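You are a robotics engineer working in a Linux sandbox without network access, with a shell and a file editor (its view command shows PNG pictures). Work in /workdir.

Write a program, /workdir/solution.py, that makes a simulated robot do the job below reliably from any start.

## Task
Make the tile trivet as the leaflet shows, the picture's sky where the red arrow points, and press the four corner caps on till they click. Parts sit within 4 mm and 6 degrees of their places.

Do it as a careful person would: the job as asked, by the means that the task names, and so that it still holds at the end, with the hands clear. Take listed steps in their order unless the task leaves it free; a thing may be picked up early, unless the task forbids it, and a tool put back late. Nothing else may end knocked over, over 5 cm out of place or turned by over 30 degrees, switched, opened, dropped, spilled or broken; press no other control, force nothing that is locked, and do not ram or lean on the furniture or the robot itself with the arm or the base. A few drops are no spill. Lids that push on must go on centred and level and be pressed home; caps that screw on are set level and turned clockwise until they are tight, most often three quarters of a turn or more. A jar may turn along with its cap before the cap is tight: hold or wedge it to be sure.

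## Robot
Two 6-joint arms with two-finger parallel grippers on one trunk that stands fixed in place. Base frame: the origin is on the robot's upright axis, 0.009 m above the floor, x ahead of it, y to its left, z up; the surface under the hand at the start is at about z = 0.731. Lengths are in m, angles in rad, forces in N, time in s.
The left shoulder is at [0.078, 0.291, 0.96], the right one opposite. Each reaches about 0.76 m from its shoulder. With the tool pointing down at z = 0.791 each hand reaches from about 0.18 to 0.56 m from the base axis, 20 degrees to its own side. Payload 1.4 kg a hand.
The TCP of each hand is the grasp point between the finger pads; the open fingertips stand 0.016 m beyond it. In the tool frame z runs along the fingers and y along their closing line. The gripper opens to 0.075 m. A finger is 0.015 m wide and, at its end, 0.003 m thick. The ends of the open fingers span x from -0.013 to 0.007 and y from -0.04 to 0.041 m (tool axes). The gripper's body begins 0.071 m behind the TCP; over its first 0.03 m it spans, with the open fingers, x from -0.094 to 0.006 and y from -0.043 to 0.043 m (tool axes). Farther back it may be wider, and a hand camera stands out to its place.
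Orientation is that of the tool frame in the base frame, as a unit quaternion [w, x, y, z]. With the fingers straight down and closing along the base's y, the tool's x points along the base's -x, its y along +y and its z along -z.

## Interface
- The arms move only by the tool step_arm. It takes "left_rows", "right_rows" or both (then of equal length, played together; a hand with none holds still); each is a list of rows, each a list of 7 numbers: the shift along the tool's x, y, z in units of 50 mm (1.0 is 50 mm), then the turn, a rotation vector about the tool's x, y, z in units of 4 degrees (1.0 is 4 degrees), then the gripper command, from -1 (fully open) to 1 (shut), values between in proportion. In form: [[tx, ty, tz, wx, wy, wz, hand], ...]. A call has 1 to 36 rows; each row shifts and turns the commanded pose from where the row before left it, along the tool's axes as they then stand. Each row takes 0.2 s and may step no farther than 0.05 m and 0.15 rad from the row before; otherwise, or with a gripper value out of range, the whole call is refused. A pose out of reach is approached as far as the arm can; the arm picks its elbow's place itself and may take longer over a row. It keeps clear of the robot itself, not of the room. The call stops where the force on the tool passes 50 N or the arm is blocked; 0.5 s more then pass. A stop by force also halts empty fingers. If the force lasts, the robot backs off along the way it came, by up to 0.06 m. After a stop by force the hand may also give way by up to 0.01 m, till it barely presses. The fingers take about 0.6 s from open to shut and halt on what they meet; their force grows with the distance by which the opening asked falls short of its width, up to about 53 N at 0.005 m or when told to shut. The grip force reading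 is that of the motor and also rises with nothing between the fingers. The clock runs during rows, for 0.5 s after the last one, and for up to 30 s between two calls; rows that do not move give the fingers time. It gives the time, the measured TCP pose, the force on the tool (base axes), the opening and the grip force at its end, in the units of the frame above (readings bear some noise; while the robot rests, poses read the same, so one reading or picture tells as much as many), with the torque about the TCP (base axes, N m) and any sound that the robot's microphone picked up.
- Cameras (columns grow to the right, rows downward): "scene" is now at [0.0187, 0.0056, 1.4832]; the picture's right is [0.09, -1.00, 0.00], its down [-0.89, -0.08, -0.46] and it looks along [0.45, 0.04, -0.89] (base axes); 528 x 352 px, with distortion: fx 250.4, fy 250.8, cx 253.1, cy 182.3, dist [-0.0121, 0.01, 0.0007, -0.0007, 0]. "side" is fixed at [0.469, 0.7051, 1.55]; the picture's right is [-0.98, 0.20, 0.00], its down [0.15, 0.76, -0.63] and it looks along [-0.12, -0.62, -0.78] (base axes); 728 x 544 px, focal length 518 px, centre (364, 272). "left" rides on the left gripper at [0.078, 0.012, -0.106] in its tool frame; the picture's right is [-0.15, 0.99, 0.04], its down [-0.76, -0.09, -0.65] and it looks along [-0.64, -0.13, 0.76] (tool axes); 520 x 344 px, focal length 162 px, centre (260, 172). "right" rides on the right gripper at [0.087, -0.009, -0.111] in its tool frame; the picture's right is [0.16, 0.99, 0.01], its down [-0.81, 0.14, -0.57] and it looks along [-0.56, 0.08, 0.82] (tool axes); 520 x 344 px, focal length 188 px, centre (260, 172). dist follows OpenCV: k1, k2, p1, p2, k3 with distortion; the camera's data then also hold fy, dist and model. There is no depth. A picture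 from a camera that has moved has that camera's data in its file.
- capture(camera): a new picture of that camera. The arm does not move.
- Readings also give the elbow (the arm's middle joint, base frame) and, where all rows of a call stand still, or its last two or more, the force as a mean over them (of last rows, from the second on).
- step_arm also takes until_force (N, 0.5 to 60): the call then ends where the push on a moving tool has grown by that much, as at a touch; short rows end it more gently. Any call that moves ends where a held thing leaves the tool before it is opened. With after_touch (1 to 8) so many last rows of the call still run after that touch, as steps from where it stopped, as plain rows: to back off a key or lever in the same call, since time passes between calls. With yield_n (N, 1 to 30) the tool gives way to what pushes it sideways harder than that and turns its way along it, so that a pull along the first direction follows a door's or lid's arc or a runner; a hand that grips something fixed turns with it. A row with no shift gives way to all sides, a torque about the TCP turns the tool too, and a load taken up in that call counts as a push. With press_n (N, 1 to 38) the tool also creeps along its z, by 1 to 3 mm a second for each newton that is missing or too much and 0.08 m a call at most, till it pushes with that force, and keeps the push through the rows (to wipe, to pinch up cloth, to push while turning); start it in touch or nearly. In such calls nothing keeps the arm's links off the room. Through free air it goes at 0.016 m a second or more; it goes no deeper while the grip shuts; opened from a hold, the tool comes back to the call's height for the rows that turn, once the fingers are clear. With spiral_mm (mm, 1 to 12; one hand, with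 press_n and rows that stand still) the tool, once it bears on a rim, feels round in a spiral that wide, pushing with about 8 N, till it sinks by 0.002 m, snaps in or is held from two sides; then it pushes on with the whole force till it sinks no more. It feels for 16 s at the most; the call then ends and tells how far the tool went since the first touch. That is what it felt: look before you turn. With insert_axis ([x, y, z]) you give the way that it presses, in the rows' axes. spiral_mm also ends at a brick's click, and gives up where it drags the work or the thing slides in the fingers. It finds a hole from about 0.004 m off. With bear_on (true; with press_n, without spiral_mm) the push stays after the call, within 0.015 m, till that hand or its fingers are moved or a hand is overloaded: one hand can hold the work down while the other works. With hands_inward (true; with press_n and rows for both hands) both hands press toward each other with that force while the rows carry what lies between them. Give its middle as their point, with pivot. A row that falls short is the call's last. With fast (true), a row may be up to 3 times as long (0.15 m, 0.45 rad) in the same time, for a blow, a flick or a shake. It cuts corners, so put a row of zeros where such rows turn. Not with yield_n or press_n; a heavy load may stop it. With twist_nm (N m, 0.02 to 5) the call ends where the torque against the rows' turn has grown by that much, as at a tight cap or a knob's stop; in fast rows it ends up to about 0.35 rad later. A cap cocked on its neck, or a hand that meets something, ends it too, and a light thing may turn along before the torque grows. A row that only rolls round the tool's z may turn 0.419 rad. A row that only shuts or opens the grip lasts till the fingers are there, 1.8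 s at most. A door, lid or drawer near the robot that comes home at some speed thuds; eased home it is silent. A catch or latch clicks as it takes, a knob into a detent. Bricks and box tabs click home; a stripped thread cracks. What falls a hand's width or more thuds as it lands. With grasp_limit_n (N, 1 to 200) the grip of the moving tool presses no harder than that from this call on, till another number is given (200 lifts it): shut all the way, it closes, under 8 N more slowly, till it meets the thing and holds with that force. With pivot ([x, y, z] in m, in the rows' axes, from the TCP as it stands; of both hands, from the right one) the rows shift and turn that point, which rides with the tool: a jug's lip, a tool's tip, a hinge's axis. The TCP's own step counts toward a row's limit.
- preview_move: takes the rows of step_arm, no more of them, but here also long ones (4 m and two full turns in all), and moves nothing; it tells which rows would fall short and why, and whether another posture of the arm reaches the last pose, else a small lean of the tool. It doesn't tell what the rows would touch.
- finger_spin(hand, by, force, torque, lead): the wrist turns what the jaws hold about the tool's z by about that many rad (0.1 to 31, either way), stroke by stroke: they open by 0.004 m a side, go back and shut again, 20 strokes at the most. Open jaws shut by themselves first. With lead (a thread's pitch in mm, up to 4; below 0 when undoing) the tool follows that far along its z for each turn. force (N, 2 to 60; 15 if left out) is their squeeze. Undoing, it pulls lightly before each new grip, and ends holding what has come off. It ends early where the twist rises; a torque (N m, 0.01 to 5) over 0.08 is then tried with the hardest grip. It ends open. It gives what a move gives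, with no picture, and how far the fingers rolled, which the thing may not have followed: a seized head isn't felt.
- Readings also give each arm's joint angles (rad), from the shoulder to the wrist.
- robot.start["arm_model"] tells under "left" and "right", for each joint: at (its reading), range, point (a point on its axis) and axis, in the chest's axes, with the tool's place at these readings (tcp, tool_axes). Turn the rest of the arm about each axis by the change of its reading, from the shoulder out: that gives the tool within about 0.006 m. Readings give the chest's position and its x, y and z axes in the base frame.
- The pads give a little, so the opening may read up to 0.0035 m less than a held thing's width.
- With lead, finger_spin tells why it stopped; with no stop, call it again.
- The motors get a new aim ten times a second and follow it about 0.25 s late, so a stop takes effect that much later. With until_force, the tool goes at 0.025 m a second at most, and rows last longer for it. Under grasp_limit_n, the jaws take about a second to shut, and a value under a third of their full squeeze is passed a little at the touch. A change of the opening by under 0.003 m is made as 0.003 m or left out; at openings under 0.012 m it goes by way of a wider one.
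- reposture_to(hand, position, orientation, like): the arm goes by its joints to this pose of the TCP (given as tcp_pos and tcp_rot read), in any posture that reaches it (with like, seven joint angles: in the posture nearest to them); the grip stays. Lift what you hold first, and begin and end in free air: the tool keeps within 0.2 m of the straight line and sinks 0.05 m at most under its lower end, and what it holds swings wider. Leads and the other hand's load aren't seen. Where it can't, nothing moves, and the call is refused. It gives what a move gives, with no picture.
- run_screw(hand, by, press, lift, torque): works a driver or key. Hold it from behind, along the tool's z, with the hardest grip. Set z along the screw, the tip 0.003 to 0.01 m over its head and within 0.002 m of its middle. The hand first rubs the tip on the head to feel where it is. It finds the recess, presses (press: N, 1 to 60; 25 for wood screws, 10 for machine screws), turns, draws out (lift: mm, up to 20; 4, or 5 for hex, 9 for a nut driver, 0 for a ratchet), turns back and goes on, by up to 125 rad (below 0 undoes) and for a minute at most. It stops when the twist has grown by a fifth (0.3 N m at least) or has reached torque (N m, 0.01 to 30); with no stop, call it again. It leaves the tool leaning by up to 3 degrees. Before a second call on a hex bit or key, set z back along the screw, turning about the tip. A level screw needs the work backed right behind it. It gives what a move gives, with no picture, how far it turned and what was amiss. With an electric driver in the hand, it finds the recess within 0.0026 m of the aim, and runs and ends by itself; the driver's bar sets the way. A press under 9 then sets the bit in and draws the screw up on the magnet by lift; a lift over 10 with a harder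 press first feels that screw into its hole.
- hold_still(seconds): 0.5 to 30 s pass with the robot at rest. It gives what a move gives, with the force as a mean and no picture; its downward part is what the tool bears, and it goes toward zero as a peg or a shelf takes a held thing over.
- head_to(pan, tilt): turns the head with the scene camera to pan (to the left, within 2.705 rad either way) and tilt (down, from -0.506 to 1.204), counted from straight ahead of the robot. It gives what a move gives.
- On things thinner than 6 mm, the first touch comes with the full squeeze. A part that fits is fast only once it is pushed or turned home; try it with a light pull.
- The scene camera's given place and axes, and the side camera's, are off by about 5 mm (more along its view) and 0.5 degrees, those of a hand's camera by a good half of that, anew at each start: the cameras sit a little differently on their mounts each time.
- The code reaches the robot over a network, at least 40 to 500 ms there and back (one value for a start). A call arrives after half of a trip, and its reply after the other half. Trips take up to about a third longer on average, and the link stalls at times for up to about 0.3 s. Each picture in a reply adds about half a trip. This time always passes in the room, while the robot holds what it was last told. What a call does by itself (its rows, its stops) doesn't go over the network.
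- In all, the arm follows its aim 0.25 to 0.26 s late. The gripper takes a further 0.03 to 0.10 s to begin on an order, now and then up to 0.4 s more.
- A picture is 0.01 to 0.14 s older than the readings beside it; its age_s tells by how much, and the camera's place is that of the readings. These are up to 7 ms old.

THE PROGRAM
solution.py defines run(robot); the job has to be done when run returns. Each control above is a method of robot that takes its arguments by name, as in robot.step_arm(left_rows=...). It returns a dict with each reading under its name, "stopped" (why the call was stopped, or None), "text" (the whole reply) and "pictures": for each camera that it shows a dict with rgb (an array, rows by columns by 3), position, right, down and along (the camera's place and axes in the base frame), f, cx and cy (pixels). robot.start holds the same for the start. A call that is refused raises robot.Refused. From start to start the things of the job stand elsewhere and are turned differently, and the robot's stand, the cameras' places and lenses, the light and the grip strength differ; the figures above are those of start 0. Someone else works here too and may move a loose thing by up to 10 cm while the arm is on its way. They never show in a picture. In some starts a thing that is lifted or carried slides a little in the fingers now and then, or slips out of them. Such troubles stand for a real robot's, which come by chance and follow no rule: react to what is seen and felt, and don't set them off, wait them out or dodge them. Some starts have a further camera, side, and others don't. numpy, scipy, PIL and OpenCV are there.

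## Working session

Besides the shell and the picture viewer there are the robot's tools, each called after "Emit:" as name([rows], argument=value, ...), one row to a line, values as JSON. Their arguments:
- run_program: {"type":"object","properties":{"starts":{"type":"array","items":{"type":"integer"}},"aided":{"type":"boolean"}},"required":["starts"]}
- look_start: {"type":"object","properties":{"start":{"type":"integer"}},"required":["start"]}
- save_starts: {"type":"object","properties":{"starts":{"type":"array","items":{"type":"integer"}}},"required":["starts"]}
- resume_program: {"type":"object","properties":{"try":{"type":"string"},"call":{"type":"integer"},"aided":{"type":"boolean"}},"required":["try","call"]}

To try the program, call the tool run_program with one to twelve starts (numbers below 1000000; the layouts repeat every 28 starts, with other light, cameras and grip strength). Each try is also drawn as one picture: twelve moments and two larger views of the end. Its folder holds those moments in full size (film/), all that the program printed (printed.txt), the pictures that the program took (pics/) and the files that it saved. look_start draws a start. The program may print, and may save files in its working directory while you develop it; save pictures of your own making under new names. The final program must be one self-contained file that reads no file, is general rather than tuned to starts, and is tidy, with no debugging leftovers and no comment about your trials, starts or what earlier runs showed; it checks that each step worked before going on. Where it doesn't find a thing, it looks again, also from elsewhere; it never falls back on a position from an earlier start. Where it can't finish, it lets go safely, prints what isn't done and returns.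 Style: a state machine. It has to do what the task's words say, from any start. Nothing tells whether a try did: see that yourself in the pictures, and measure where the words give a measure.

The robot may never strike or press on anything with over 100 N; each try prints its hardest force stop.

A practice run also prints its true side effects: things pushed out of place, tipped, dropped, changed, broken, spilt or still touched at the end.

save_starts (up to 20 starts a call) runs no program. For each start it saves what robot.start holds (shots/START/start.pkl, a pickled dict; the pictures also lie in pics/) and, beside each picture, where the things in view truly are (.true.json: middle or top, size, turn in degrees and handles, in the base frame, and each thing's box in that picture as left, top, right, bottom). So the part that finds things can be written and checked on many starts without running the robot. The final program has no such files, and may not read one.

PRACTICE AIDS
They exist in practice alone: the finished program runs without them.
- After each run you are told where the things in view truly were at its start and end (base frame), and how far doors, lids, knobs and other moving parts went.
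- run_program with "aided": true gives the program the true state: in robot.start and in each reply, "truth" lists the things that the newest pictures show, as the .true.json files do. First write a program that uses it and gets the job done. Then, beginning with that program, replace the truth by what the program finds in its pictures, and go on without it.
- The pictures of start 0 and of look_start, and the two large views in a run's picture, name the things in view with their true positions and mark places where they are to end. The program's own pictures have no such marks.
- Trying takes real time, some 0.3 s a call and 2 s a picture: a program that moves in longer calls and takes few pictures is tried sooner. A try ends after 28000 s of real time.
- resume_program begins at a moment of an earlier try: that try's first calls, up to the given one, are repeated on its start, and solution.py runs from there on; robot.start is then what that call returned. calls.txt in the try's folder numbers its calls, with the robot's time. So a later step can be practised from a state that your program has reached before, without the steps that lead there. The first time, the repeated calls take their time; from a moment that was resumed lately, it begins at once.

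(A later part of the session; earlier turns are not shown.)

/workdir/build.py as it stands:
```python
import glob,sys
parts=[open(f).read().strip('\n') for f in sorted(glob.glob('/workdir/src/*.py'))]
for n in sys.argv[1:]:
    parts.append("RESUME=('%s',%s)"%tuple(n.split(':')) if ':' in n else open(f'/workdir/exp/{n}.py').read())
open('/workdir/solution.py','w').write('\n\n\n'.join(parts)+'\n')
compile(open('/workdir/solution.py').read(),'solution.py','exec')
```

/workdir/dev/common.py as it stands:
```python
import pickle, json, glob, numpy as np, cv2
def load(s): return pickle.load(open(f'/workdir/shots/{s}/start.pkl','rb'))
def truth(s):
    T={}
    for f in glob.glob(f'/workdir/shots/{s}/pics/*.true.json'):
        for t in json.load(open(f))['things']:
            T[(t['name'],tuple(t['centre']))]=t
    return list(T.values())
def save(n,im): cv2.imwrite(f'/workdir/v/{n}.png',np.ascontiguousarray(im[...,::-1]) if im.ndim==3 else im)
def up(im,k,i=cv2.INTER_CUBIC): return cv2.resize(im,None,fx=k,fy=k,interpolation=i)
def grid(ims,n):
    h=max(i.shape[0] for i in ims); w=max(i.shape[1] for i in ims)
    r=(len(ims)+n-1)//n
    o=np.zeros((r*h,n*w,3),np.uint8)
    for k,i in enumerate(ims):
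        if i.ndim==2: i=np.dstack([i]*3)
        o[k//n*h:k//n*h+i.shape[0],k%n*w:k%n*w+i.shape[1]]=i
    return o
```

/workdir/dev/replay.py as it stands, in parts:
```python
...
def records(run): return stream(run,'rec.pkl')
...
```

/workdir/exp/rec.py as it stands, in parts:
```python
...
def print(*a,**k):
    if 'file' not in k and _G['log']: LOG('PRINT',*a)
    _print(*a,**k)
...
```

```bash
cd /workdir && python build.py rec
```

```text
(no output)
```

Emit:
run_program(starts=[0,18], aided=true)

```text
start 0: the program ran to its end; ended at 1760 s after 1284 calls; force stops 0; side effects: none; picture: runs/017_start0/film.png
truly, at the start (base frame, m): trivet board middle [0.423, 0.098, 0.748], turned -85.0 degrees; short rail middle [0.273, 0.358, 0.737], turned -58.0 degrees; long rail middle [0.242, 0.01, 0.737], turned -75.0 degrees; short rail middle [0.389, -0.183, 0.737], turned -66.0 degrees; long rail middle [0.276, 0.066, 0.737], turned -75.0 degrees; sun tile middle [0.574, -0.411, 0.736], turned 89.0 degrees; cloud tile middle [0.481, -0.082, 0.736], turned -70.0 degrees; balloon tile middle [0.331, -0.251, 0.736], turned -4.0 degrees; birds tile middle [0.44, 0.265, 0.736], turned 141.0 degrees; peak tile middle [0.487, -0.222, 0.736], turned -78.0 degrees; ridge tile middle [0.558, 0.35, 0.736], turned 174.0 degrees; basket tile middle [0.233, 0.252, 0.736], turned -57.0 degrees; house tile middle [0.542, -0.28, 0.736], turned 170.0 degrees; swan tile middle [0.495, 0.388, 0.736], turned -90.0 degrees; boat tile middle [0.605, -0.133, 0.736], turned 106.0 degrees; fir tile middle [0.375, 0.299, 0.736], turned 11.0 degrees
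truly, at the end (base frame, m): trivet board middle [0.423, 0.098, 0.748], turned -85.0 degrees; short rail middle [0.415, 0.198, 0.75], turned 5.0 degrees; long rail middle [0.347, 0.091, 0.75], turned -85.0 degrees; short rail middle [0.432, 0.0, 0.75], turned 5.0 degrees; long rail middle [0.5, 0.105, 0.75], turned -85.0 degrees; sun tile middle [0.463, 0.171, 0.748], turned -85.0 degrees; cloud tile middle [0.467, 0.126, 0.748], turned -85.0 degrees; balloon tile middle [0.471, 0.082, 0.748], turned -85.0 degrees; birds tile middle [0.475, 0.035, 0.748], turned -85.0 degrees; peak tile middle [0.419, 0.167, 0.748], turned -85.0 degrees; ridge tile middle [0.423, 0.122, 0.748], turned -85.0 degrees; basket tile middle [0.427, 0.078, 0.748], turned -85.0 degrees; house tile middle [0.431, 0.031, 0.748], turned -85.0 degrees; swan tile middle [0.375, 0.163, 0.748], turned -85.0 degrees; boat tile middle [0.379, 0.119, 0.748], turned -85.0 degrees; fir tile middle [0.382, 0.074, 0.748], turned -85.0 degrees
Setback: the long rail does not come to rest over its place
The tile 2 of row 1 has shifted.
The tile 3 of row 1 has shifted.
The tile 4 of row 1 has shifted.
The tile 2 of row 1 has shifted.
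The tile 3 of row 1 has shifted.
The tile 4 of row 1 has shifted.
The tile 2 of row 2 has shifted.
The tile 3 of row 2 has shifted.
Setback: the board is not where it was
The tile 1 of row 1 has shifted.
The tile 2 of row 1 has shifted.
The tile 3 of row 1 has shifted.
The tile 4 of row 1 has shifted.
The tile 2 of row 2 has shifted.
The tile 3 of row 2 has shifted.
The tile 1 of row 3 has shifted.
Setback: the board is not where it was
The tile 2 of row 1 has shifted.
The tile 3 of row 1 has shifted.
The tile 4 of row 1 has shifted.
The tile 1 of row 2 has shifted.
The tile 3 of row 2 has shifted.
Setback: the row's last tile does not go in
Setback: stopped in row 5 (left hand): the held thing left the tool; the commanded pose is now the measured one
The tile 2 of row 1 has shifted.
The tile 3 of row 1 has shifted.
The tile 4 of row 1 has shifted.
The tile 1 of row 2 has shifted.
The tile 2 of row 2 has shifted.
The tile 3 of row 2 has shifted.
The tile 2 of row 1 has shifted.
The tile 3 of row 1 has shifted.
The tile 4 of row 1 has shifted.
The tile 1 of row 2 has shifted.
The tile 2 of row 2 has shifted.
The tile 3 of row 2 has shifted.
Not done: the tile 2 of row 1 is out of place.
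Not done: the tile 3 of row 1 is out of place.
Not done: the tile 4 of row 1 is out of place.
Not done: the tile 1 of row 2 is out of place.
Not done: the tile 2 of row 2 is out of place.
Not done: the tile 3 of row 2 is out of place.
Not done: the tile 4 of row 2 is out of place.

start 18: the program ran to its end; ended at 2662 s after 1723 calls; force stops 0; side effects: none; picture: runs/017_start18/film.png
truly, at the start (base frame, m): trivet board middle [0.508, 0.046, 0.751], turned -86.0 degrees; short rail middle [0.38, 0.313, 0.739], turned -77.0 degrees; long rail middle [0.268, 0.025, 0.739], turned -87.0 degrees; short rail middle [0.449, -0.246, 0.739], turned -72.0 degrees; long rail middle [0.32, 0.057, 0.739], turned -90.0 degrees; sun tile middle [0.501, -0.142, 0.737], turned -138.0 degrees; cloud tile middle [0.628, -0.231, 0.737], turned -178.0 degrees; balloon tile middle [0.52, -0.216, 0.737], turned 101.0 degrees; birds tile middle [0.623, -0.306, 0.737], turned 169.0 degrees; peak tile middle [0.486, -0.404, 0.737], turned -103.0 degrees; ridge tile middle [0.677, 0.421, 0.737], turned 82.0 degrees; basket tile middle [0.332, 0.486, 0.737], turned 168.0 degrees; house tile middle [0.578, 0.237, 0.737], turned 159.0 degrees; swan tile middle [0.573, 0.352, 0.737], turned -140.0 degrees; boat tile middle [0.452, 0.282, 0.737], turned 10.0 degrees; fir tile middle [0.622, -0.135, 0.737], turned -171.0 degrees
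truly, at the end (base frame, m): trivet board middle [0.437, 0.08, 0.751], turned -109.0 degrees; short rail middle [0.475, 0.19, 0.754], turned -19.0 degrees; long rail middle [0.522, 0.051, 0.754], turned 71.0 degrees; short rail middle [0.4, -0.03, 0.754], turned -19.0 degrees; long rail middle [0.29, 0.29, 0.739], turned 75.0 degrees; sun tile middle [0.513, 0.138, 0.752], turned -109.0 degrees; cloud tile middle [0.497, 0.089, 0.752], turned -109.0 degrees; balloon tile middle [0.48, 0.04, 0.752], turned -109.0 degrees; birds tile middle [0.462, -0.012, 0.752], turned -109.0 degrees; peak tile middle [0.465, 0.155, 0.752], turned -109.0 degrees; ridge tile middle [0.448, 0.106, 0.752], turned -109.0 degrees; basket tile middle [0.431, 0.057, 0.752], turned -109.0 degrees; house tile middle [0.414, 0.005, 0.752], turned -109.0 degrees; swan tile middle [0.416, 0.171, 0.752], turned -109.0 degrees; boat tile middle [0.399, 0.122, 0.752], turned -109.0 degrees; fir tile middle [0.382, 0.073, 0.752], turned -109.0 degrees
it was
Setback: the board is not where it was
The tile 1 of row 1 has shifted.
The tile 2 of row 1 has shifted.
The tile 3 of row 1 has shifted.
The tile 4 of row 1 has shifted.
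The tile 2 of row 2 has shifted.
The tile 3 of row 2 has shifted.
The tile 4 of row 2 has shifted.
The tile 1 of row 3 has shifted.
The tile 2 of row 3 has shifted.
The tile 3 of row 3 has shifted.
Setback: the board is not where it was
The tile 1 of row 1 has shifted.
The tile 2 of row 1 has shifted.
The tile 3 of row 1 has shifted.
The tile 4 of row 1 has shifted.
The tile 2 of row 2 has shifted.
The tile 3 of row 2 has shifted.
The tile 4 of row 2 has shifted.
The tile 1 of row 3 has shifted.
The tile 2 of row 3 has shifted.
The tile 3 of row 3 has shifted.
Setback: the tile 4 of row 3 is not in its place
Setback: something is in the hand's way
The tile 1 of row 1 has shifted.
The tile 2 of row 1 has shifted.
The tile 3 of row 1 has shifted.
The tile 4 of row 1 has shifted.
The tile 2 of row 2 has shifted.
The tile 3 of row 2 has shifted.
The tile 4 of row 2 has shifted.
The tile 1 of row 3 has shifted.
The tile 2 of row 3 has shifted.
The tile 3 of row 3 has shifted.
Setback: the board is not where it was
The tile 1 of row 1 has shifted.
The tile 2 of row 1 has shifted.
The tile 3 of row 1 has shifted.
The tile 4 of row 1 has shifted.
The tile 2 of row 2 has shifted.
The tile 3 of row 2 has shifted.
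The tile 4 of row 2 has shifted.
The tile 1 of row 3 has shifted.
The tile 2 of row 3 has shifted.
The tile 3 of row 3 has shifted.
Setback: the tile 4 of row 3 is not in its place
Setback: something is in the hand's way
Setback: something is in the hand's way
The tile 1 of row 1 has shifted.
The tile 2 of row 1 has shifted.
The tile 3 of row 1 has shifted.
The tile 1 of row 2 has shifted.
The tile 2 of row 2 has shifted.
The tile 3 of row 2 has shifted.
The tile 4 of row 2 has shifted.
The tile 1 of row 3 has shifted.
The tile 2 of row 3 has shifted.
The tile 3 of row 3 has shifted.
Setback: the tile 4 of row 3 is not in its place
The tile 1 of row 1 has shifted.
The tile 2 of row 1 has shifted.
The tile 3 of row 1 has shifted.
The tile 4 of row 1 has shifted.
The tile 1 of row 2 has shifted.
The tile 2 of row 2 has shifted.
The tile 3 of row 2 has shifted.
The tile 4 of row 2 has shifted.
The tile 1 of row 3 has shifted.
The tile 2 of row 3 has shifted.
The tile 3 of row 3 has shifted.
Setback: the board is not where it was
Not done: tile 4 of row 3, long rail, cap, cap, cap, cap
```

```bash
cd /workdir && ./lg 017_start0 0 9999 'STATE (build|move_|draw|recover|look|insp|fin)|PRINT Set|FOUND|CAL|!!' | cut -c1-260 | head -90
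```

```text
87 CAL [419.2 100.2 747.3] 1.0 [12, 12]
87 CAL left [0.2 -0.3 -0.3 -0.2 -0.5 -1.4 0.4 0.5 2.7 -1.8 -0.4 -0.2 -1.2 -0.1 -0.4 -0.2 -0.9 0.5 -0.2 0.2 -0.7 0]
87 CAL right [-0.4 0.7 0.5 2 0.4 -1.5 0.2 0.2 3.8 -2 0.1 -0.1 -0.3 -0.4 -0.3 0 1.4 -0.3 0.2 0.1 -1.4 0]
89 FOUND 1 0.68 t1r1 565,-408,0 84 0.79; t2r1 475,-78,0 -69 0.92; t3r1 325,-249,0 -6 0.91; t4r1 437,266,0 141 0.89; t1r2 478,-220,0 -78 0.90; t2r2 556,353,0 171 0.88; t3r2 229,254,0 -56 0.88; t4r2 534
89 STATE build short rail t=132 real=104
141 STATE build short rail t=205 real=159
183 STATE build long rail t=254 real=203
224 PRINT Setback: the long rail does not come to rest over its place
224 STATE recover long rail t=293 real=241
235 STATE build long rail t=311 real=256
272 STATE move_over tile 1 of row 1 t=360 real=297
291 STATE build tile 1 of row 1 t=391 real=323
334 STATE build tile 2 of row 1 t=450 real=381
374 STATE move_over tile 3 of row 1 t=503 real=427
396 STATE build tile 3 of row 1 t=533 real=454
447 STATE move_over tile 4 of row 1 t=597 real=514
467 STATE build tile 4 of row 1 t=630 real=543
505 STATE inspect tile 1 of row 2 t=683 real=594
511 STATE move_over tile 1 of row 2 t=694 real=603
530 STATE build tile 1 of row 2 t=726 real=631
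579 STATE move_over tile 2 of row 2 t=788 real=677
603 STATE build tile 2 of row 2 t=824 real=697
639 STATE build tile 3 of row 2 t=872 real=729
712 STATE build tile 4 of row 2 t=967 real=789
769 STATE inspect tile 1 of row 3 t=1037 real=841
775 STATE build tile 1 of row 3 t=1048 real=847
821 STATE move_over tile 2 of row 3 t=1107 real=887
842 STATE build tile 2 of row 3 t=1143 real=907
859 PRINT Setback: the board is not where it was
859 STATE recover tile 2 of row 3 t=1168 real=923
870 STATE inspect tile 2 of row 3 t=1188 real=936
876 STATE build tile 2 of row 3 t=1200 real=945
919 STATE build tile 3 of row 3 t=1253 real=995
963 STATE build tile 4 of row 3 t=1309 real=1054
976 PRINT Setback: the board is not where it was
976 STATE recover tile 4 of row 3 t=1326 real=1067
987 STATE inspect tile 4 of row 3 t=1349 real=1086
993 STATE build tile 4 of row 3 t=1360 real=1095
1017 PRINT Setback: the row's last tile does not go in
1017 STATE recover tile 4 of row 3 t=1392 real=1129
1022 !! stopped in row 5 (left hand): the held thing left the tool; the commanded pose is now the measured one []
1022 PRINT Setback: stopped in row 5 (left hand): the held thing left the tool; the commanded pose is now the measured one
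1022 STATE recover tile 4 of row 3 t=1402 real=1140
1027 FOUND 1 0.68 t4r3 362,-82,0 26 0.85
1027 STATE inspect tile 4 of row 3 t=1410 real=1147
1033 STATE build tile 4 of row 3 t=1422 real=1157
1079 STATE inspect long rail t=1480 real=1225
1085 STATE build long rail t=1492 real=1234
1125 STATE build cap t=1545 real=1293
1148 !! None ['heard: snap']
1155 STATE build cap t=1596 real=1348
1210 !! None ['heard: snap']
1217 STATE build cap t=1664 real=1432
1245 !! None ['heard: snap']
1252 STATE build cap t=1714 real=1481
1275 !! None ['heard: snap']
1278 STATE finish t=1750 real=1522
```

View /workdir/runs/017_start0/film.png

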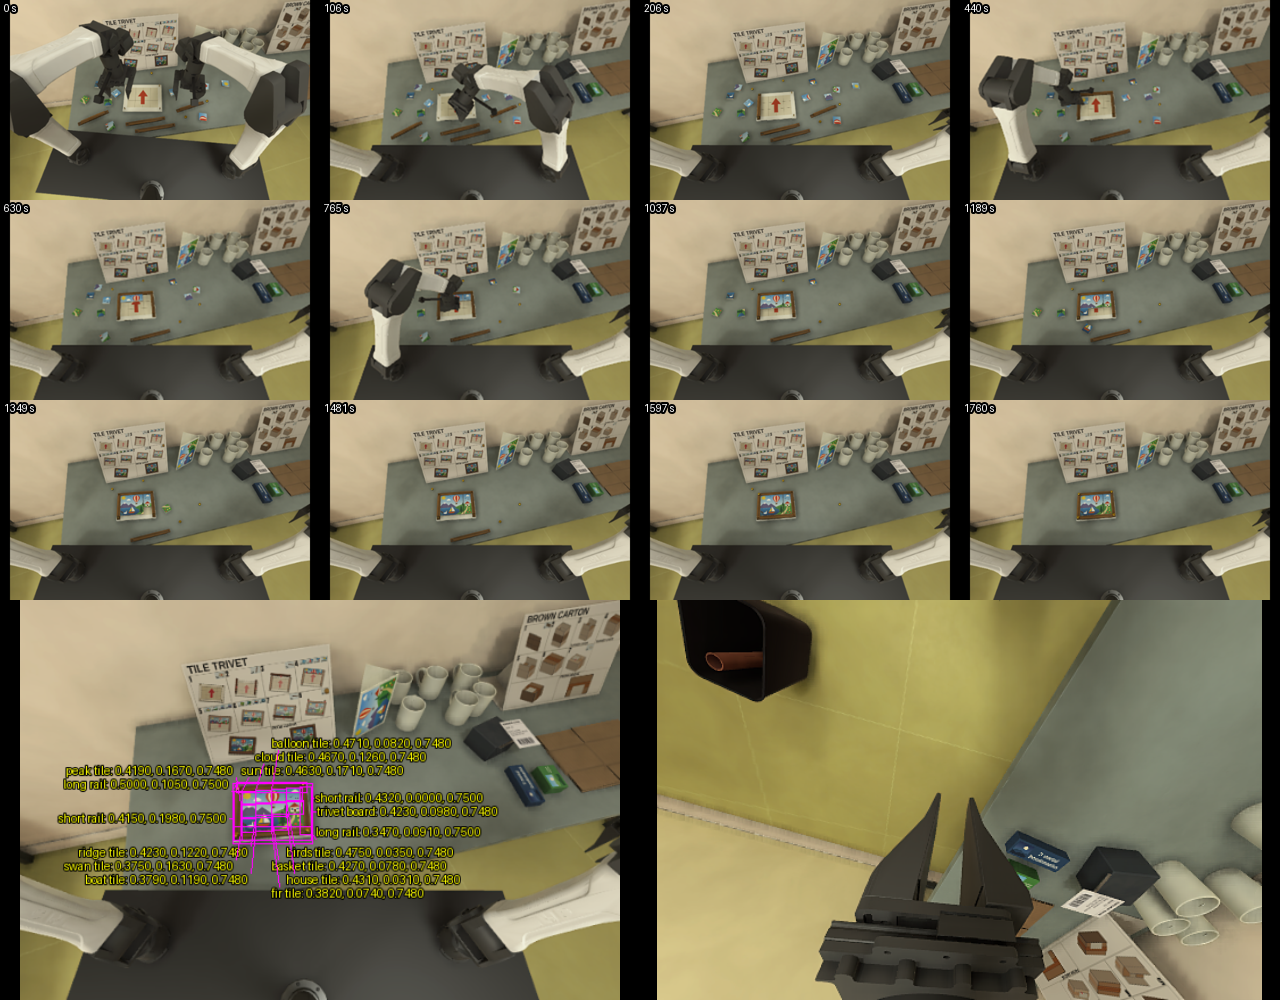

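```bash
cd /workdir && ./lg 017_start0 0 9999 'MISPL' | awk '{printf "%s r%s c%s %s %s %s %s | ", $1,$7,$4,$8,$9,$10,$11; if(NR%4==0) print ""}' | head -30; echo; ./lg 017_start0 500 1280 'fit board' | awk '{printf "%s:%s ", $1,$NF}'; cat dev/replay.py
```

```text
331 r1 c1 [0.6 0.6 0.1] 0.9 | 371 r1 c2 [0.5 0.6 0.2] 0.84 | 444 r1 c3 [-1.6 -0.2 -0.6] 0.91 | 502 r1 c4 [-1 0.5 0] 0.9 | 
508 r1 c1 [-1.1 -0.2 -1] 0.83 | 508 r1 c2 [-16.1 -10.6 19.3] 0.25 | 508 r1 c3 [15 -15 15] 0.0 | 508 r1 c4 [0.8 -7.9 -9.1] 0.54 | 
567 r2 c1 [0.2 2.2 0.9] 0.91 | 576 r2 c1 [0.7 1.5 -0.4] 0.92 | 636 r2 c2 [-1.9 1.2 -2.7] 0.85 | 681 r2 c3 [-2.3 1.4 0.7] 0.88 | 
691 r2 c3 [-2.8 2.1 0.4] 0.91 | 700 r2 c3 [-2.8 2 0.6] 0.91 | 709 r2 c3 [-2.6 1.9 1.5] 0.9 | 756 r2 c4 [-2.4 1.4 0.3] 0.92 | 
766 r2 c4 [-0.9 0.7 -0.1] 0.92 | 772 r1 c1 [-1.1 0.9 -0.3] 0.84 | 772 r1 c2 [-13.2 -17.6 19.3] 0.18 | 772 r1 c3 [15 -15 3] 0.0 | 
772 r1 c4 [2.9 -9.5 -9] 0.6 | 772 r2 c1 [-1.3 0.9 0.8] 0.9 | 772 r2 c2 [5.3 -9.8 -13.5] 0.56 | 772 r2 c3 [-4.1 -10.3 16.1] 0.42 | 
772 r2 c4 [0.7 1.6 -0.6] 0.85 | 808 r3 c1 [2.8 1.8 -0.2] 0.91 | 818 r3 c1 [-1 2 -0.2] 0.91 | 873 r1 c1 [-1.8 -3.7 0.1] 0.87 | 
873 r1 c2 [-16.3 -18.2 18.1] 0.12 | 873 r1 c3 [20.4 -18.8 -0.3] 0.02 | 873 r1 c4 [0.4 -11.9 0.5] 0.73 | 873 r2 c1 [-1.6 -0.9 0.4] 0.93 | 
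873 r2 c2 [3.5 -4.5 -2] 0.77 | 873 r2 c3 [-7.7 -5.2 9] 0.59 | 873 r2 c4 [0.5 -3.4 -1.1] 0.9 | 873 r3 c1 [-0.7 -4 0.5] 0.9 | 
916 r3 c2 [-0.6 1.9 -0.2] 0.94 | 960 r3 c3 [-1.8 1.9 -0.8] 0.91 | 990 r1 c1 [-1.2 1.6 -0.2] 0.85 | 990 r1 c2 [-13.1 -16.3 20] 0.17 | 
990 r1 c3 [15 -15 3] 0.0 | 990 r1 c4 [3 -9.8 -9.3] 0.6 | 990 r2 c1 [-1.3 4.8 0.6] 0.94 | 990 r2 c2 [-0.9 3.7 0.5] 0.69 | 
990 r2 c3 [-3.4 -14.7 17.2] 0.32 | 990 r2 c4 [0.8 2.1 -0.2] 0.85 | 990 r3 c1 [-1.4 2.2 0.1] 0.9 | 990 r3 c2 [-0.6 1.8 0.4] 0.91 | 
990 r3 c3 [-1.6 2.1 -1.6] 0.87 | 1030 r1 c1 [-1.1 1.4 0] 0.85 | 1030 r1 c2 [-14.6 -16.1 17.5] 0.17 | 1030 r1 c3 [15 -15 0] 0.01 | 
1030 r1 c4 [0.9 -8.6 -1.5] 0.61 | 1030 r2 c1 [-1.2 4.6 0.6] 0.94 | 1030 r2 c2 [-3.5 5 2.3] 0.69 | 1030 r2 c3 [-7.1 -6.5 17.6] 0.29 | 
1030 r2 c4 [0.8 1.5 -1] 0.86 | 1030 r3 c1 [-1.2 2 0.7] 0.9 | 1030 r3 c2 [-0.8 1.8 0.3] 0.92 | 1030 r3 c3 [-1.5 1.9 -1.5] 0.87 | 
1076 r3 c4 [-0.4 1.7 -0.5] 0.8 | 1082 r1 c1 [-0.9 0 -0.1] 0.85 | 1082 r1 c2 [-13.4 -18.8 17.1] 0.18 | 1082 r1 c3 [15 -15 3] 0.0 | 
1082 r1 c4 [3.2 -9.3 -10.8] 0.59 | 1082 r2 c1 [-1.3 5 0.9] 0.94 | 1082 r2 c2 [-0.7 4.8 0.9] 0.66 | 1082 r2 c3 [-12.9 -10.6 16.4] 0.25 | 
1082 r2 c4 [0.6 -0.7 -1.1] 0.86 | 1082 r3 c1 [-1.3 2.1 0.7] 0.9 | 1082 r3 c2 [-0.5 1.8 0.8] 0.91 | 1082 r3 c3 [-1.6 1.9 -0.5] 0.84 | 
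1082 r3 c4 [0 1.8 0] 0.77 | 1281 r1 c1 [-1.2 2 -0.5] 0.85 | 1281 r1 c2 [-14 -17.3 17.5] 0.17 | 1281 r1 c3 [15 -15 3] 0.01 | 
1281 r1 c4 [1.2 -7.8 -2.6] 0.61 | 1281 r2 c1 [-1.3 5 0.5] 0.94 | 1281 r2 c2 [-0.7 4.7 -0.2] 0.72 | 1281 r2 c3 [-13 -11.2 17.9] 0.29 | 
1281 r2 c4 [0.6 7.9 0] 0.86 | 1281 r3 c1 [-1.3 1.7 -0.8] 0.92 | 1281 r3 c2 [0.1 1.2 -1] 0.92 | 1281 r3 c3 [-1.4 1.4 0.2] 0.88 | 
1281 r3 c4 [0 0.1 0] 0.78 | 
502:0.87 505:0.81 508:0.81 511:0.81 530:0.81 543:0.83 545:0.85 546:0.85 548:0.95 550:0.92 558:0.77 567:0.78 570:0.77 576:0.78 579:0.83 603:0.83 617:0.87 619:0.87 620:0.86 622:0.82 630:0.82 636:0.8 639:0.83 651:0.7 651:0.78 653:0.84 654:0.84 656:0.86 664:0.86 674:0.83 681:0.85 684:0.86 691:0.87 694:0.85 700:0.86 703:0.86 709:0.86 712:0.82 730:0.83 732:0.85 734:0.84 735:0.86 737:0.92 739:0.92 749:0.76 756:0.59 756:0.35 759:0.74 759:0.36 766:0.79 769:0.81 772:0.78 775:0.8 788:0.85 790:0.9 791:0.9 793:0.93 801:0.82 808:0.63 808:0.38 811:0.83 818:0.85 821:0.8 842:0.52 859:0.49 859:0.42 870:0.53 873:0.43 873:0.54 876:0.79 888:0.88 890:0.86 891:0.86 893:0.87 895:0.85 897:0.86 899:0.86 908:0.88 916:0.8 919:0.79 931:0.7 931:0.58 933:0.92 935:0.93 936:0.94 938:0.9 946:0.86 954:0.82 960:0.83 963:0.57 976:0.29 976:0.42 987:0.79 990:0.78 993:0.78 1006:0.88 1008:0.95 1010:0.94 1011:0.94 1013:0.95 1015:0.92 1027:0.8 1030:0.77 1033:0.57 1046:0.27 1046:0.53 1048:0.74 1048:0.44 1049:0.94 1051:0.93 1053:0.91 1055:0.93 1057:0.92 1059:0.94 1069:0.86 1076:0.86 1079:0.77 1082:0.78 1085:0.76 1100:0.82 1102:0.83 1104:0.8 1106:0.83 1115:0.64 1115:0.26 1125:0.61 1142:0.82 1144:0.81 1146:0.8 1155:0.66 1170:0.93 1172:0.93 1174:0.93 1176:0.91 1178:0.92 1180:0.93 1182:0.92 1193:0.93 1195:0.93 1197:0.92 1199:0.91 1201:0.94 1203:0.92 1205:0.93 1207:0.94 1217:0.66 1233:0.96 1235:0.94 1237:0.93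 1239:0.92 1241:0.91 1243:0.91 1252:0.68 1271:0.88 1273:0.94 """replay.py RUN [x0,y0,x1,y1,zoom,cols] calls...: recorded pictures with fit overlays ('-' before a call: no overlay)"""
import sys,pickle,os,glob,numpy as np,cv2
from common import save,up,grid
def stream(run,name):
    g=glob.glob(f'/workdir/runs/{run}/{name}') or glob.glob(f'/workdir/runs/{run}*/{name}'); out=[]
    if not g: return out
    f=open(g[0],'rb')
    while True:
        try: out.append(pickle.load(f))
        except Exception: return out
def records(run): return stream(run,'rec.pkl')
def pic(r):
    for c,p in r['pictures'].items():
        if 'png' in p: p=dict(p); p['rgb']=cv2.imdecode(p['png'],1); return c,p
def dots(im,spots,crop,z,col=(0,255,0)):
    for u,v in (spots-crop[:2]+.5)*z-.5:
        if 0<=u<im.shape[1] and 0<=v<im.shape[0]: cv2.circle(im,(int(u*16),int(v*16)),16 if z>2.5 else 8,col,-1,cv2.LINE_AA,4)
def show(run,calls,crop=(0,0,528,352),z=1.4,n=2):
    R={r[0]:r for r in records(run)}; x0,y0,x1,y1=crop; F=stream(run,'fits.pkl'); ims=[]
    for c in calls:
        im=up(pic(R[abs(c)][3])[1]['rgb'][y0:y1,x0:x1],z)
        for f in F:
            if f[0]==c: dots(im,f[2][f[3]],np.array(crop),z,(0,200,255) if f[1]=='board' else (0,255,0))
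        cv2.putText(im,str(abs(c)),(4,16),0,.6,(255,255,0),2); ims.append(im)
    save('a',grid(ims,n))
if __name__=='__main__':
    a=sys.argv[2:]; k={}
    if ',' in a[0]: v=eval(a.pop(0)); k=dict(crop=v[:4],z=v[4],n=v[5])
    show(sys.argv[1],[int(c) for c in a],**k)
```

```bash
cd /workdir && ./lg 017_start18 0 9999 'STATE (build|move_|draw|look|fin)|PRINT Set|FOUND|CAL|!!' | cut -c1-200 | head -90
```

```text
88 CAL [497.1 48.9 752.8] 1.0 [12, 12]
88 CAL left [-0.5 -0.5 0.1 2.4 0.7 -0.2 0.3 -0.1 2 -1.6 -0.1 0.9 0 -1.1 0.1 0.2 -0.2 0.1 -0.1 0.1 -0.5 0]
88 CAL right [-0.1 0 0.1 2.9 0.4 -1.4 0.3 0.4 1.8 -0.9 1 0.7 -2.1 0 0.2 0 0.7 -0.3 0.1 -0.3 -1.1 0]
90 FOUND 1 0.68 t1r1 490,-138,0 -141 0.92; t2r1 618,-229,0 180 0.93; t3r1 510,-214,0 102 0.96; t4r1 614,-303,0 167 0.92; t1r2 477,-401,0 -101 0.94; t2r2 665,422,0 81 0.90; t3r2 321,486,0 165 0.80; t4r
90 STATE move_over short rail t=140 real=113
111 STATE move_over short rail t=199 real=153
131 STATE move_board short rail t=238 real=186
146 STATE move_board short rail t=267 real=210
162 STATE build short rail t=299 real=232
200 STATE build short rail t=350 real=273
237 STATE build long rail t=400 real=315
319 STATE move_over tile 1 of row 1 t=501 real=431
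340 STATE build tile 1 of row 1 t=542 real=468
380 STATE build tile 2 of row 1 t=606 real=532
435 STATE build tile 3 of row 1 t=675 real=599
485 STATE move_over tile 4 of row 1 t=747 real=662
509 STATE build tile 4 of row 1 t=785 real=684
554 STATE move_over tile 1 of row 2 t=855 real=734
575 STATE build tile 1 of row 2 t=889 real=753
616 STATE move_over tile 2 of row 2 t=951 real=796
643 STATE build tile 2 of row 2 t=989 real=817
688 STATE build tile 3 of row 2 t=1050 real=857
702 PRINT Setback: the board is not where it was
719 STATE build tile 3 of row 2 t=1103 real=890
788 STATE build tile 4 of row 2 t=1197 real=955
827 PRINT Setback: the row's last tile does not go in
846 STATE build tile 4 of row 2 t=1286 real=1048
861 PRINT Setback: the board is not where it was
876 PRINT Setback: the board is not where it was
881 STATE build tile 4 of row 2 t=1351 real=1102
936 STATE build tile 1 of row 3 t=1438 real=1182
950 PRINT Setback: the board is not where it was
967 STATE build tile 1 of row 3 t=1492 real=1229
1014 STATE build tile 2 of row 3 t=1557 real=1289
1068 STATE build tile 3 of row 3 t=1632 real=1354
1130 STATE build tile 4 of row 3 t=1717 real=1428
1147 PRINT Setback: the board is not where it was
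1161 PRINT Setback: the board is not where it was
1166 STATE build tile 4 of row 3 t=1780 real=1477
1180 PRINT Setback: the board is not where it was
1199 STATE build tile 4 of row 3 t=1838 real=1525
1212 PRINT Setback: the board is not where it was
1229 STATE build tile 4 of row 3 t=1891 real=1569
1304 PRINT Setback: the tile 4 of row 3 is not in its place
1309 STATE move_over tile 4 of row 3 t=2001 real=1663
1319 PRINT Setback: something is in the hand's way
1326 STATE draw_in tile 4 of row 3 t=2033 real=1694
1343 STATE move_over tile 4 of row 3 t=2060 real=1718
1371 STATE build tile 4 of row 3 t=2112 real=1762
1383 PRINT Setback: the board is not where it was
1400 STATE build tile 4 of row 3 t=2166 real=1805
1478 PRINT Setback: the tile 4 of row 3 is not in its place
1483 STATE move_over tile 4 of row 3 t=2280 real=1899
1494 PRINT Setback: something is in the hand's way
1500 STATE draw_in tile 4 of row 3 t=2310 real=1928
1518 STATE move_over tile 4 of row 3 t=2339 real=1953
1533 PRINT Setback: something is in the hand's way
1539 STATE move_over tile 4 of row 3 t=2372 real=1985
1574 STATE build tile 4 of row 3 t=2430 real=2029
1647 PRINT Setback: the tile 4 of row 3 is not in its place
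1652 STATE draw_in tile 4 of row 3 t=2539 real=2111
1670 STATE move_over tile 4 of row 3 t=2566 real=2134
1698 STATE build tile 4 of row 3 t=2618 real=2172
1712 PRINT Setback: the board is not where it was
```

```bash
cd /workdir/dev && python replay.py 017_start0 0,0,520,344,1.3,2 1082 859 976 808 756 1115
```

```text
(no output)
```

View /workdir/v/a.png

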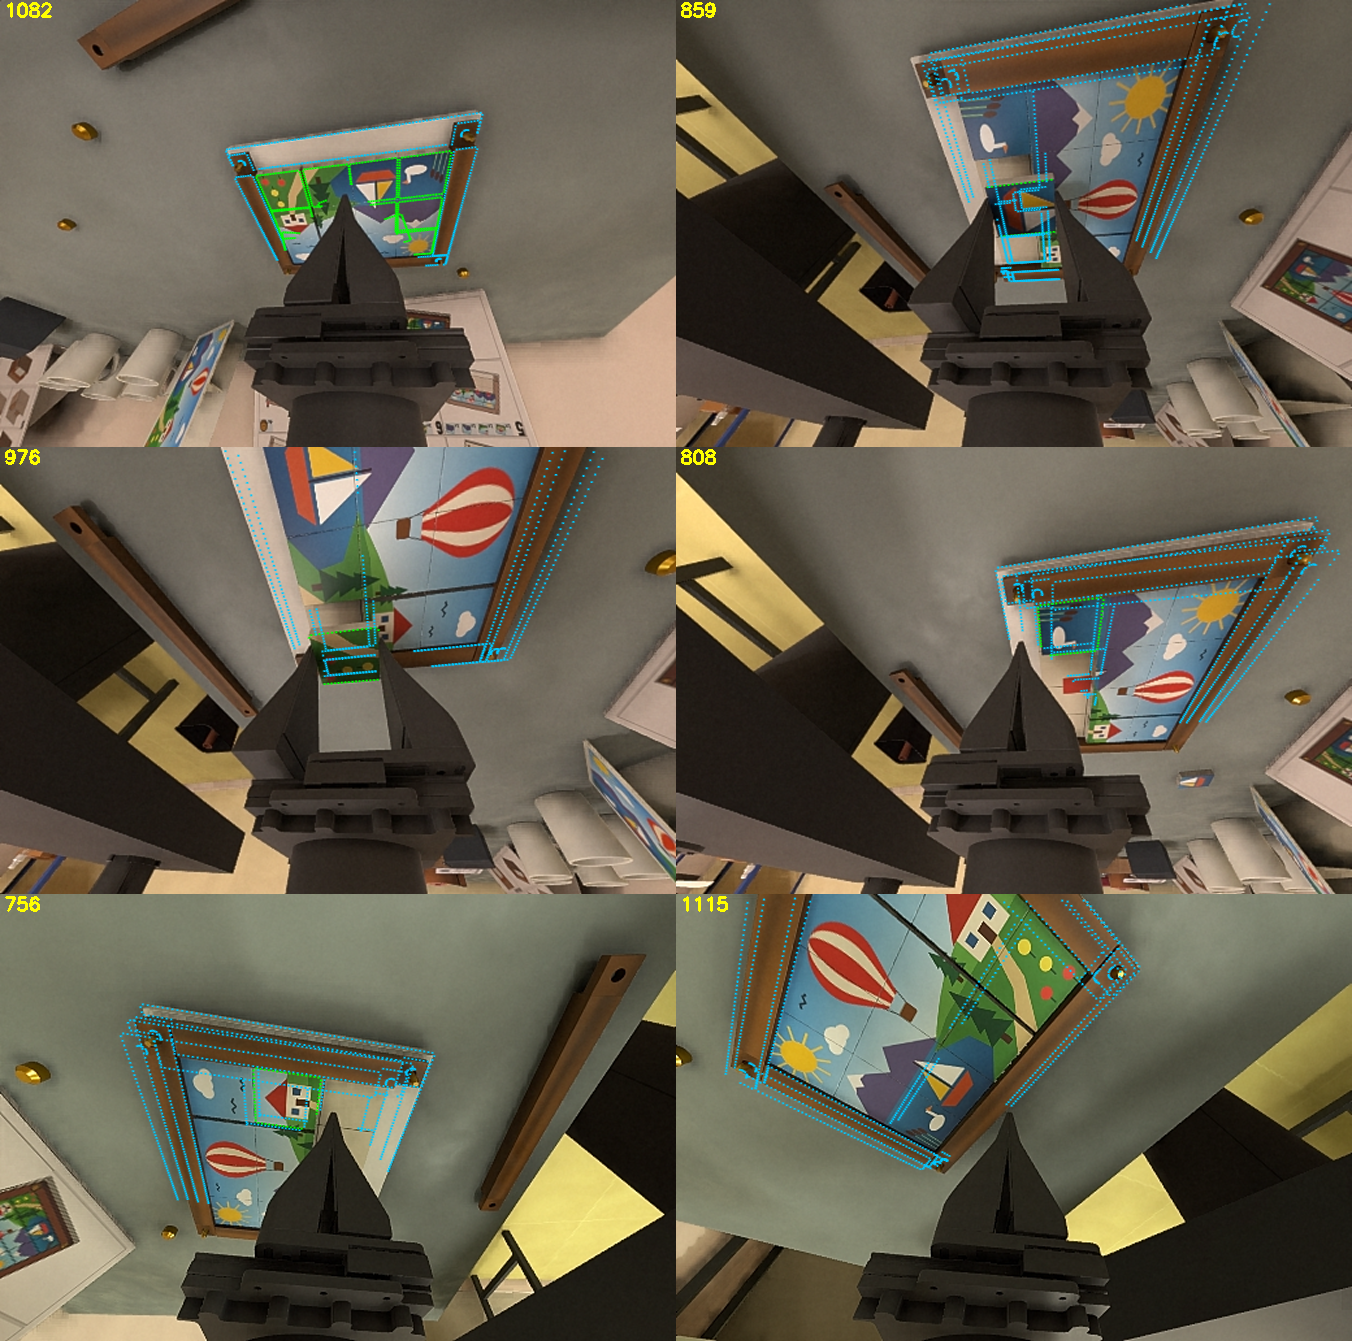

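```bash
cd /workdir && ./lg 017_start18 1240 1304 'nudge|offset|MISPL|push|PRINT|grip|travel' | cut -c1-150 | tail -42; ./lg 017_start18 815 827 'nudge|offset|MISPL|push|PRINT' | tail -6;  ./lg 017_start0 1010 1022 'nudge|offset|MISPL|push|PRINT|go|trav' | tail -14; cd dev; python replay.py 017_start18 100,40,420,280,1.4,3 $(cd ..; ./lg 017_start18 1240 1304 MISPL | awk '{print -$1}' | head -2) -1314
```

```text
1241 offset [5.3 61.1 12.8 5.3 60.7 12.3]
1243 offset [-2.1 2.6 4.6 -2.1 2.5 4.7]
1245 offset [1.2 -0.3 -0.1 1.2 -0.2 0.4]
1246 offset [1 -0.3 16.5 1 -0.2 17.1]
1248 offset [0.7 0.7 0.7 0.7 0.6 1]
1249 nudge [-2.9 -8.5 0] -> [-3.1 -7.5 -1.1] [0.1 0 0.1] [-0.7 0.1 -1.1]
1250 nudge [15.2 -5.1 0] -> [15.8 -5.1 0.3] [-0.1 0 -0.5] [-0.3 0.8 -0.4]
1250 offset [8.7 16.6 2.5 8.7 16.9 2.8]
1251 nudge [26.8 -9 0] -> [27.2 -9.2 0.3] [-0.2 0 0.2] [0.6 -1.3 -1.8]
1252 nudge [0 0 -3] -> [-0.2 0.2 -2.2] [0 0 -0.1] [0.2 -0.9 -0.6]
1253 nudge [0 0 -2] -> [0 0 -0.2] [0 0 0] [0 -0.6 1.4]
1253 offset [4.5 -12.1 0.5 4.5 -11.9 0.7]
1254 grip 56.9 56.6 [1.4 0 -0.7]
1255 push_tile
1255 travel left [307 46.1 793.8] [-0.9 0.6 1.8 0.7 0 -1]
1261 nudge [24.6 -8.3 0] -> [22.6 -5.8 -0.2] [0.9 0.3 -0.2] [-0.6 0.5 0.2]
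1262 nudge [-10.4 3.5 0] -> [-6.9 1.1 0.1] [-1 -0.6 0] [0.9 -0.4 -0.6]
1264 MISPL tile 4 of row 3 [3.7 2.2 -0.7] 0.77
1264 push_tile
1264 travel left [315.7 41.6 793.8] [-0.9 0.6 1.8 0.7 0 -1]
1270 nudge [15.2 -5.1 0] -> [12.5 -2.5 -0.4] [0.8 0.2 0] [-0.9 1.5 1.6]
1271 nudge [-10.4 3.5 0] -> [-6.8 1.5 -1.1] [-0.9 -0.4 -0.1] [1.2 -0.1 -0.1]
1273 MISPL tile 4 of row 3 [3.3 2.4 -0.6] 0.76
1273 push_tile
1273 travel left [315.6 41.6 793.8] [-0.9 0.6 1.8 0.7 0 -1]
1281 nudge [15.1 -5.2 0] -> [12.6 -3.8 0.8] [0.4 0.2 0] [-1.9 0.9 0.5]
1282 nudge [-10.4 3.6 0] -> [-7.3 1.2 -0.7] [-0.5 -0.2 -0.1] [-0.2 0.3 -0.6]
1284 MISPL tile 4 of row 3 [3.5 2.2 -0.3] 0.76
1284 push_tile
1284 travel left [315.5 41.6 793.8] [-0.9 0.6 1.8 0.7 0 -1]
1291 nudge [15.1 -5.2 0] -> [13.9 -1.4 -1] [0.5 0.2 0.1] [-1 0.5 0.3]
1292 nudge [-10.4 3.5 0] -> [-8.8 1.5 -0.5] [-0.3 -0.2 -0.1] [2.4 -1.5 -1]
1294 MISPL tile 4 of row 3 [3.2 2.3 -0.8] 0.76
1294 push_tile
1294 travel left [315.6 41.7 793.8] [-0.9 0.6 1.8 0.7 0 -1]
1302 nudge [15.1 -5.2 0] -> [13.5 -1.5 0.1] [0.6 0.4 -0.2] [-1.6 0.6 0.3]
1303 nudge [-10.4 3.5 0] -> [-6.6 1.2 0] [-0.7 -0.3 -0.3] [0.3 0.3 0]
1304 PRINT Setback: the tile 4 of row 3 is not in its place
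823 offset [1.6 0.3 -1.5 1.6 0.4 -1.2]
825 offset [1.3 -0.2 -0.2 1.3 -0.2 -0.2]
826 nudge [-2.9 -8.5 -0.1] -> [-4.8 -1.4 -1.5] [-0.6 -1.1 0.1] [-0.2 1.2 -0.6]
827 nudge [15.2 -5.1 0] -> [3 1.3 1.1] [-2.6 -1.2 0.9] [-3.3 1.3 0.9]
827 offset [1.2 -2.9 3.1 1.1 -3.3 1.1]
827 PRINT Setback: the row's last tile does not go in
1012 go [1 0.4 -16.2] left [-2.6 -1.2 -1.7] [0.1 0.1 0.3]
1013 offset [-0.2 2.8 1.8 -0.2 3.1 2.1]
1014 go [-2.9 -0.6 -1.9] left [-0.5 0.1 0.8] [0 0.1 -0.1]
1015 offset [-0.4 0.7 -1 -0.4 0.6 -0.9]
1016 nudge [0.7 -9 0] -> [-1.8 -4.8 0] [0.6 0.9 0.1] [-1.6 1.7 -0.9]
1017 nudge [15.9 1.3 0] -> [8.7 1.3 0.2] [0.3 0.6 0.1] [-2 1 0.1]
1017 offset [3.2 7 2.2 3.2 6.7 1.2]
1017 PRINT Setback: the row's last tile does not go in
1018 go [0 0 30] left [-7.1 3.6 1.8] [0.6 1.7 0]
1019 go [-7.1 3.6 1.8] left [0 0.2 -1.6] [0.3 -0.2 0]
1019 travel left [355.6 -82.9 796.6] [-0.8 1.1 1 1.1 0 1.4]
1021 go [0.8 0.5 1.9] left [1 -1.4 1.3] [0.2 0.1 -0.1]
1022 PRINT Setback: stopped in row 5 (left hand): the held thing left the tool; the commanded pose is now the measured one
1022 let_go
```

View /workdir/v/a.png

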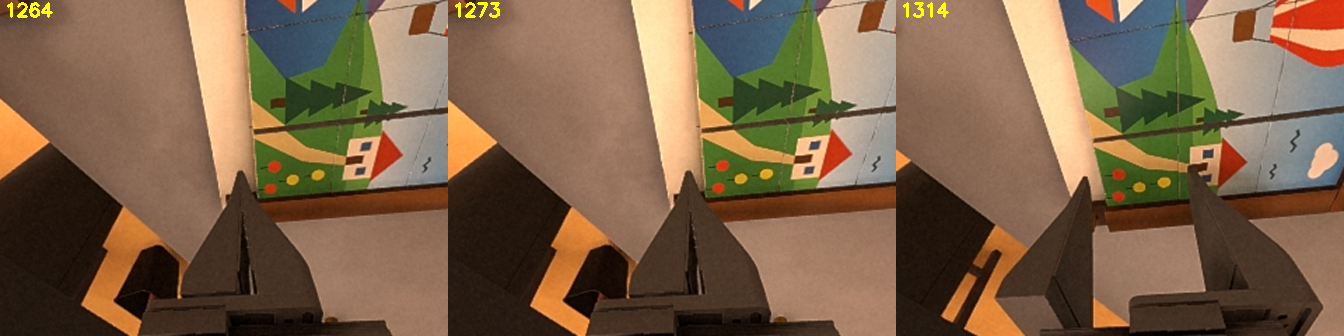

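```bash
cd /workdir && ./lg 017_start18 800 827 'nudge|offset|go|align' | cut -c1-150 | tail -26;  echo; ./lg 017_start0 194 224 'offset|go|fit rail' | cut -c1-120 | tail -42
```

```text
804 go [0 0 20] left [3.9 -0.3 6.7] [-0.2 -0.5 -0.1]
807 go [-4.2 2 -1.1] left [2 -1.3 0.2] [0.2 0.1 0.1]
807 align
808 offset [3.8 53.2 18.4 3.8 53.1 18.1]
809 go [-49.2 20.7 -18.2] left [-1.6 -1 0.2] [0.1 0.5 0]
810 offset [-2.8 1.1 -1.4 -2.8 1 -1.5]
811 go [-1.9 -2.3 1.4] left [0.1 0.3 0.3] [0.1 -0.4 -0.2]
812 offset [0.4 1.5 -0.3 0.4 1.4 -0.4]
812 align
813 offset [0.1 1.8 15.9 0 1.8 15.7]
814 go [-1.7 0.8 -15.8] left [-2.7 2.9 -6.2] [-0.9 -0.6 0.5]
815 offset [2.8 3.2 6.5 2.8 3.9 6.9]
816 go [-2.2 3.5 -6.7] left [0.8 1.8 0.4] [-0.3 -0.3 -0.1]
817 offset [2.2 0 -1.2 2.2 0.1 -1]
818 go [0.8 1.9 1] left [1 1.3 1.4] [0.3 0.1 -0.3]
819 offset [1.6 -0.2 -1.6 1.6 -0.5 -1.6]
820 go [0.7 1.5 1.6] left [0 1.5 0.8] [0 -0.6 0]
821 offset [1.8 0.1 -1.5 1.8 0.2 -1.1]
822 go [0.3 1.6 1.3] left [0.5 1 1.1] [0.2 -0.4 0]
823 offset [1.6 0.3 -1.5 1.6 0.4 -1.2]
824 go [0.1 1.5 1.3] left [0.2 0.6 0.3] [0 -0.3 0.1]
825 offset [1.3 -0.2 -0.2 1.3 -0.2 -0.2]
826 nudge [-2.9 -8.5 -0.1] -> [-4.8 -1.4 -1.5] [-0.6 -1.1 0.1] [-0.2 1.2 -0.6]
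827 nudge [15.2 -5.1 0] -> [3 1.3 1.1] [-2.6 -1.2 0.9] [-3.3 1.3 0.9]
827 offset [1.2 -2.9 3.1 1.1 -3.3 1.1]
827 PRINT Setback: the row's last tile does not go in

197 fit rail [-0.1 -0.1 0 0 0 0] 0.85
197 offset [0.8 1 15.9 0.8 -0.1 16.1]
198 go [-0.6 0.7 -16] left [0.7 -0.8 1.4] [0 0 0]
199 fit rail [-0.2 -0.1 -0.1 0 -0.3 0.3] 0.97
199 offset [-1.8 -1.9 -2.4 -1.8 -0.8 -1.3]
200 go [1.6 -1.8 2] left [-0.4 -0.3 -1.7] [0.3 -0.1 0.1]
201 fit rail [0.1 -0.6 0.3 0 0.2 -0.1] 0.95
201 offset [0.5 1.5 2.4 0.4 1.5 1.1]
202 go [-1.4 0.4 -1.9] left [-1.1 2.1 -1.2] [0 0.1 -0.2]
203 fit rail [-0.2 -0.3 0 0 -0.1 0] 0.93
203 offset [1.4 0.9 1.3 1.4 0.7 2.2]
204 go [-0.9 1.3 -1.7] left [2.5 -0.7 3.2] [-0.4 -0.1 -0.1]
205 fit rail [-0.1 0.1 -0.1 0 -0.2 0.1] 0.88
205 offset [-0.3 -2.8 -3.8 -0.3 -3.2 -3.4]
206 go [2.8 -0.1 3.7] left [1 -0.7 1.1] [-0.1 0 -0.1]
207 fit rail [0.1 -0.4 0.1 0 0.1 0] 0.97
207 offset [-0.6 -1.1 -0.9 -0.6 -1.5 -1.3]
208 go [1.2 -0.5 1.1] left [-1.5 1 -3] [0.2 0.1 0.1]
209 fit rail [-0.2 -0.1 0.1 0 0.1 0] 0.96
209 offset [1.4 2.3 3.6 1.4 2.6 4]
210 go [-2.4 1.1 -3.7] left [0.7 -0.8 1] [-0.2 -0.3 0]
211 fit rail [0.1 0.5 0 0 0.1 0] 0.95
211 offset [-0.8 -1.4 -0.7 -0.8 -1.3 -2.2]
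212 go [1.3 -0.5 1.2] left [-0.9 -0.4 0.8] [0 0.2 0]
213 fit rail [0.3 0.4 0 0 0 0] 0.91
213 offset [-1.4 1.2 -1.1 -1.4 1.2 -0.8]
214 go [-1.1 -1.5 1] left [-1.1 -1.6 -0.2] [0.1 0.1 0.2]
215 fit rail [-0.4 -0.3 0.1 0 0.1 0] 0.92
215 offset [-1.2 1.1 0.2 -1.2 1.8 -0.3]
216 go [-1.2 -1.3 0] left [-0.6 2.4 -1.2] [0.1 0 -0.2]
217 fit rail [0 0.2 0 0 0.1 0] 0.92
217 offset [2.1 -0.2 1.1 2.1 -0.9 0.9]
218 go [0.3 2.1 -1] left [1.8 1.1 -0.3] [0 -0.1 -0.4]
219 fit rail [0.1 -0.2 -0.1 0 -0.4 0.1] 0.95
219 offset [1.4 -1.2 0.3 1.4 -2.2 1.4]
220 go [1.5 1.5 -0.7] left [-0.9 -0.9 -2] [0.1 0 0.2]
221 fit rail [-0.2 0.5 -0.1 0 -0.1 0.2] 0.95
221 offset [-1.3 1.2 1.7 -1.3 2.6 2.5]
222 go [-1.5 -1.5 -2] left [0 -2.4 1.6] [0.1 -0.1 0.4]
223 fit rail [0.5 0.1 0.1 0 0 -0.2] 0.97
223 offset [-1.6 -0.7 -1.6 -1.6 0.5 -1.9]
224 go [0.4 -1.5 1.7] left [0.7 2.9 0.2] [0 0 -0.4]
```

```bash
cd /workdir/dev && cat m6.py | head -60; python - <<'E'
from replay import records
R=records('017_start0')
for n,name,k,r in R[198:200]:
    print(n,name,{a:b for a,b in r.items() if a.startswith('left') or a in('time_s',)})
E
```

```text
from rv import *
run='015_start15'; V=views(run); T=ck(run)['table']; u=T.unit; ims=[]; sh=cap_shape(u/MM); c=[]
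for p in T.loose():
    if p.name!='cap': continue
    print(origin(p.pose),p.score)
    for n,v in V.items():
        d=origin(v.pose)-origin(p.pose)
        if v.side!='scene' and v.shows(carried(p.pose,sh.edges[:,:3]*2)).all() and length(d)<.26: c.append((np.arcsin(d[2]/length(d))/DEG,length(d),n,p))
c.sort(key=lambda x:x[0])
for el,d,n,p in [c[int(i)] for i in np.linspace(0,len(c)-1,12)]:
    v=V[n]; g,s=v.search(sh,p.pose,.012,[0],1.5*MM); g,s2=measure(v,sh,g)
    e=origin(v.pose)-origin(g); az=np.arctan2(e[1],e[0]); pl=shift(*origin(g))@spin(Z,az+np.pi/2)@spin(X,np.pi/2-el*DEG)
    im=rect(v,pl,-14,14,-10,18,u,12)
    P=carried(g,sh.edges[:,:3]); L=carried(inverse(pl),P); E=origin(inverse(pl)@v.pose); Q=(E+(L-E)*(E[2]/(E[2]-L[:,2:])))/u
    for x,y,_ in Q[::2]: cv2.circle(im,(int((x+14)*12),int((18-y)*12)),1,(0,200,255),-1)
    cv2.putText(im,'%d el%d %.2f %.2f'%(n,el,s,s2),(4,325),0,.55,(255,255,255)); ims.append(im)
save('a',grid(ims,4))
198 step_arm {'time_s': 276.6, 'left_tcp_pos': [0.4934, 0.1386, 0.7816], 'left_tcp_rot': [0.001, 0.653, 0.758, 0.006], 'left_contact_force': [3.6, -2.3, -1.2], 'left_wrist_torque': [0.03, 0.03, 0.01], 'left_width': 0.0175, 'left_grip_force': 53.1, 'left_joint angles': [0.44, 1.016, 0.0, 1.108, 1.014, 1.583, -0.983], 'left_elbow': [0.2809, 0.1961, 1.0989], "left joints allow a turn about the tool's z of": [1.047, -3.142]}
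199 capture {}
```

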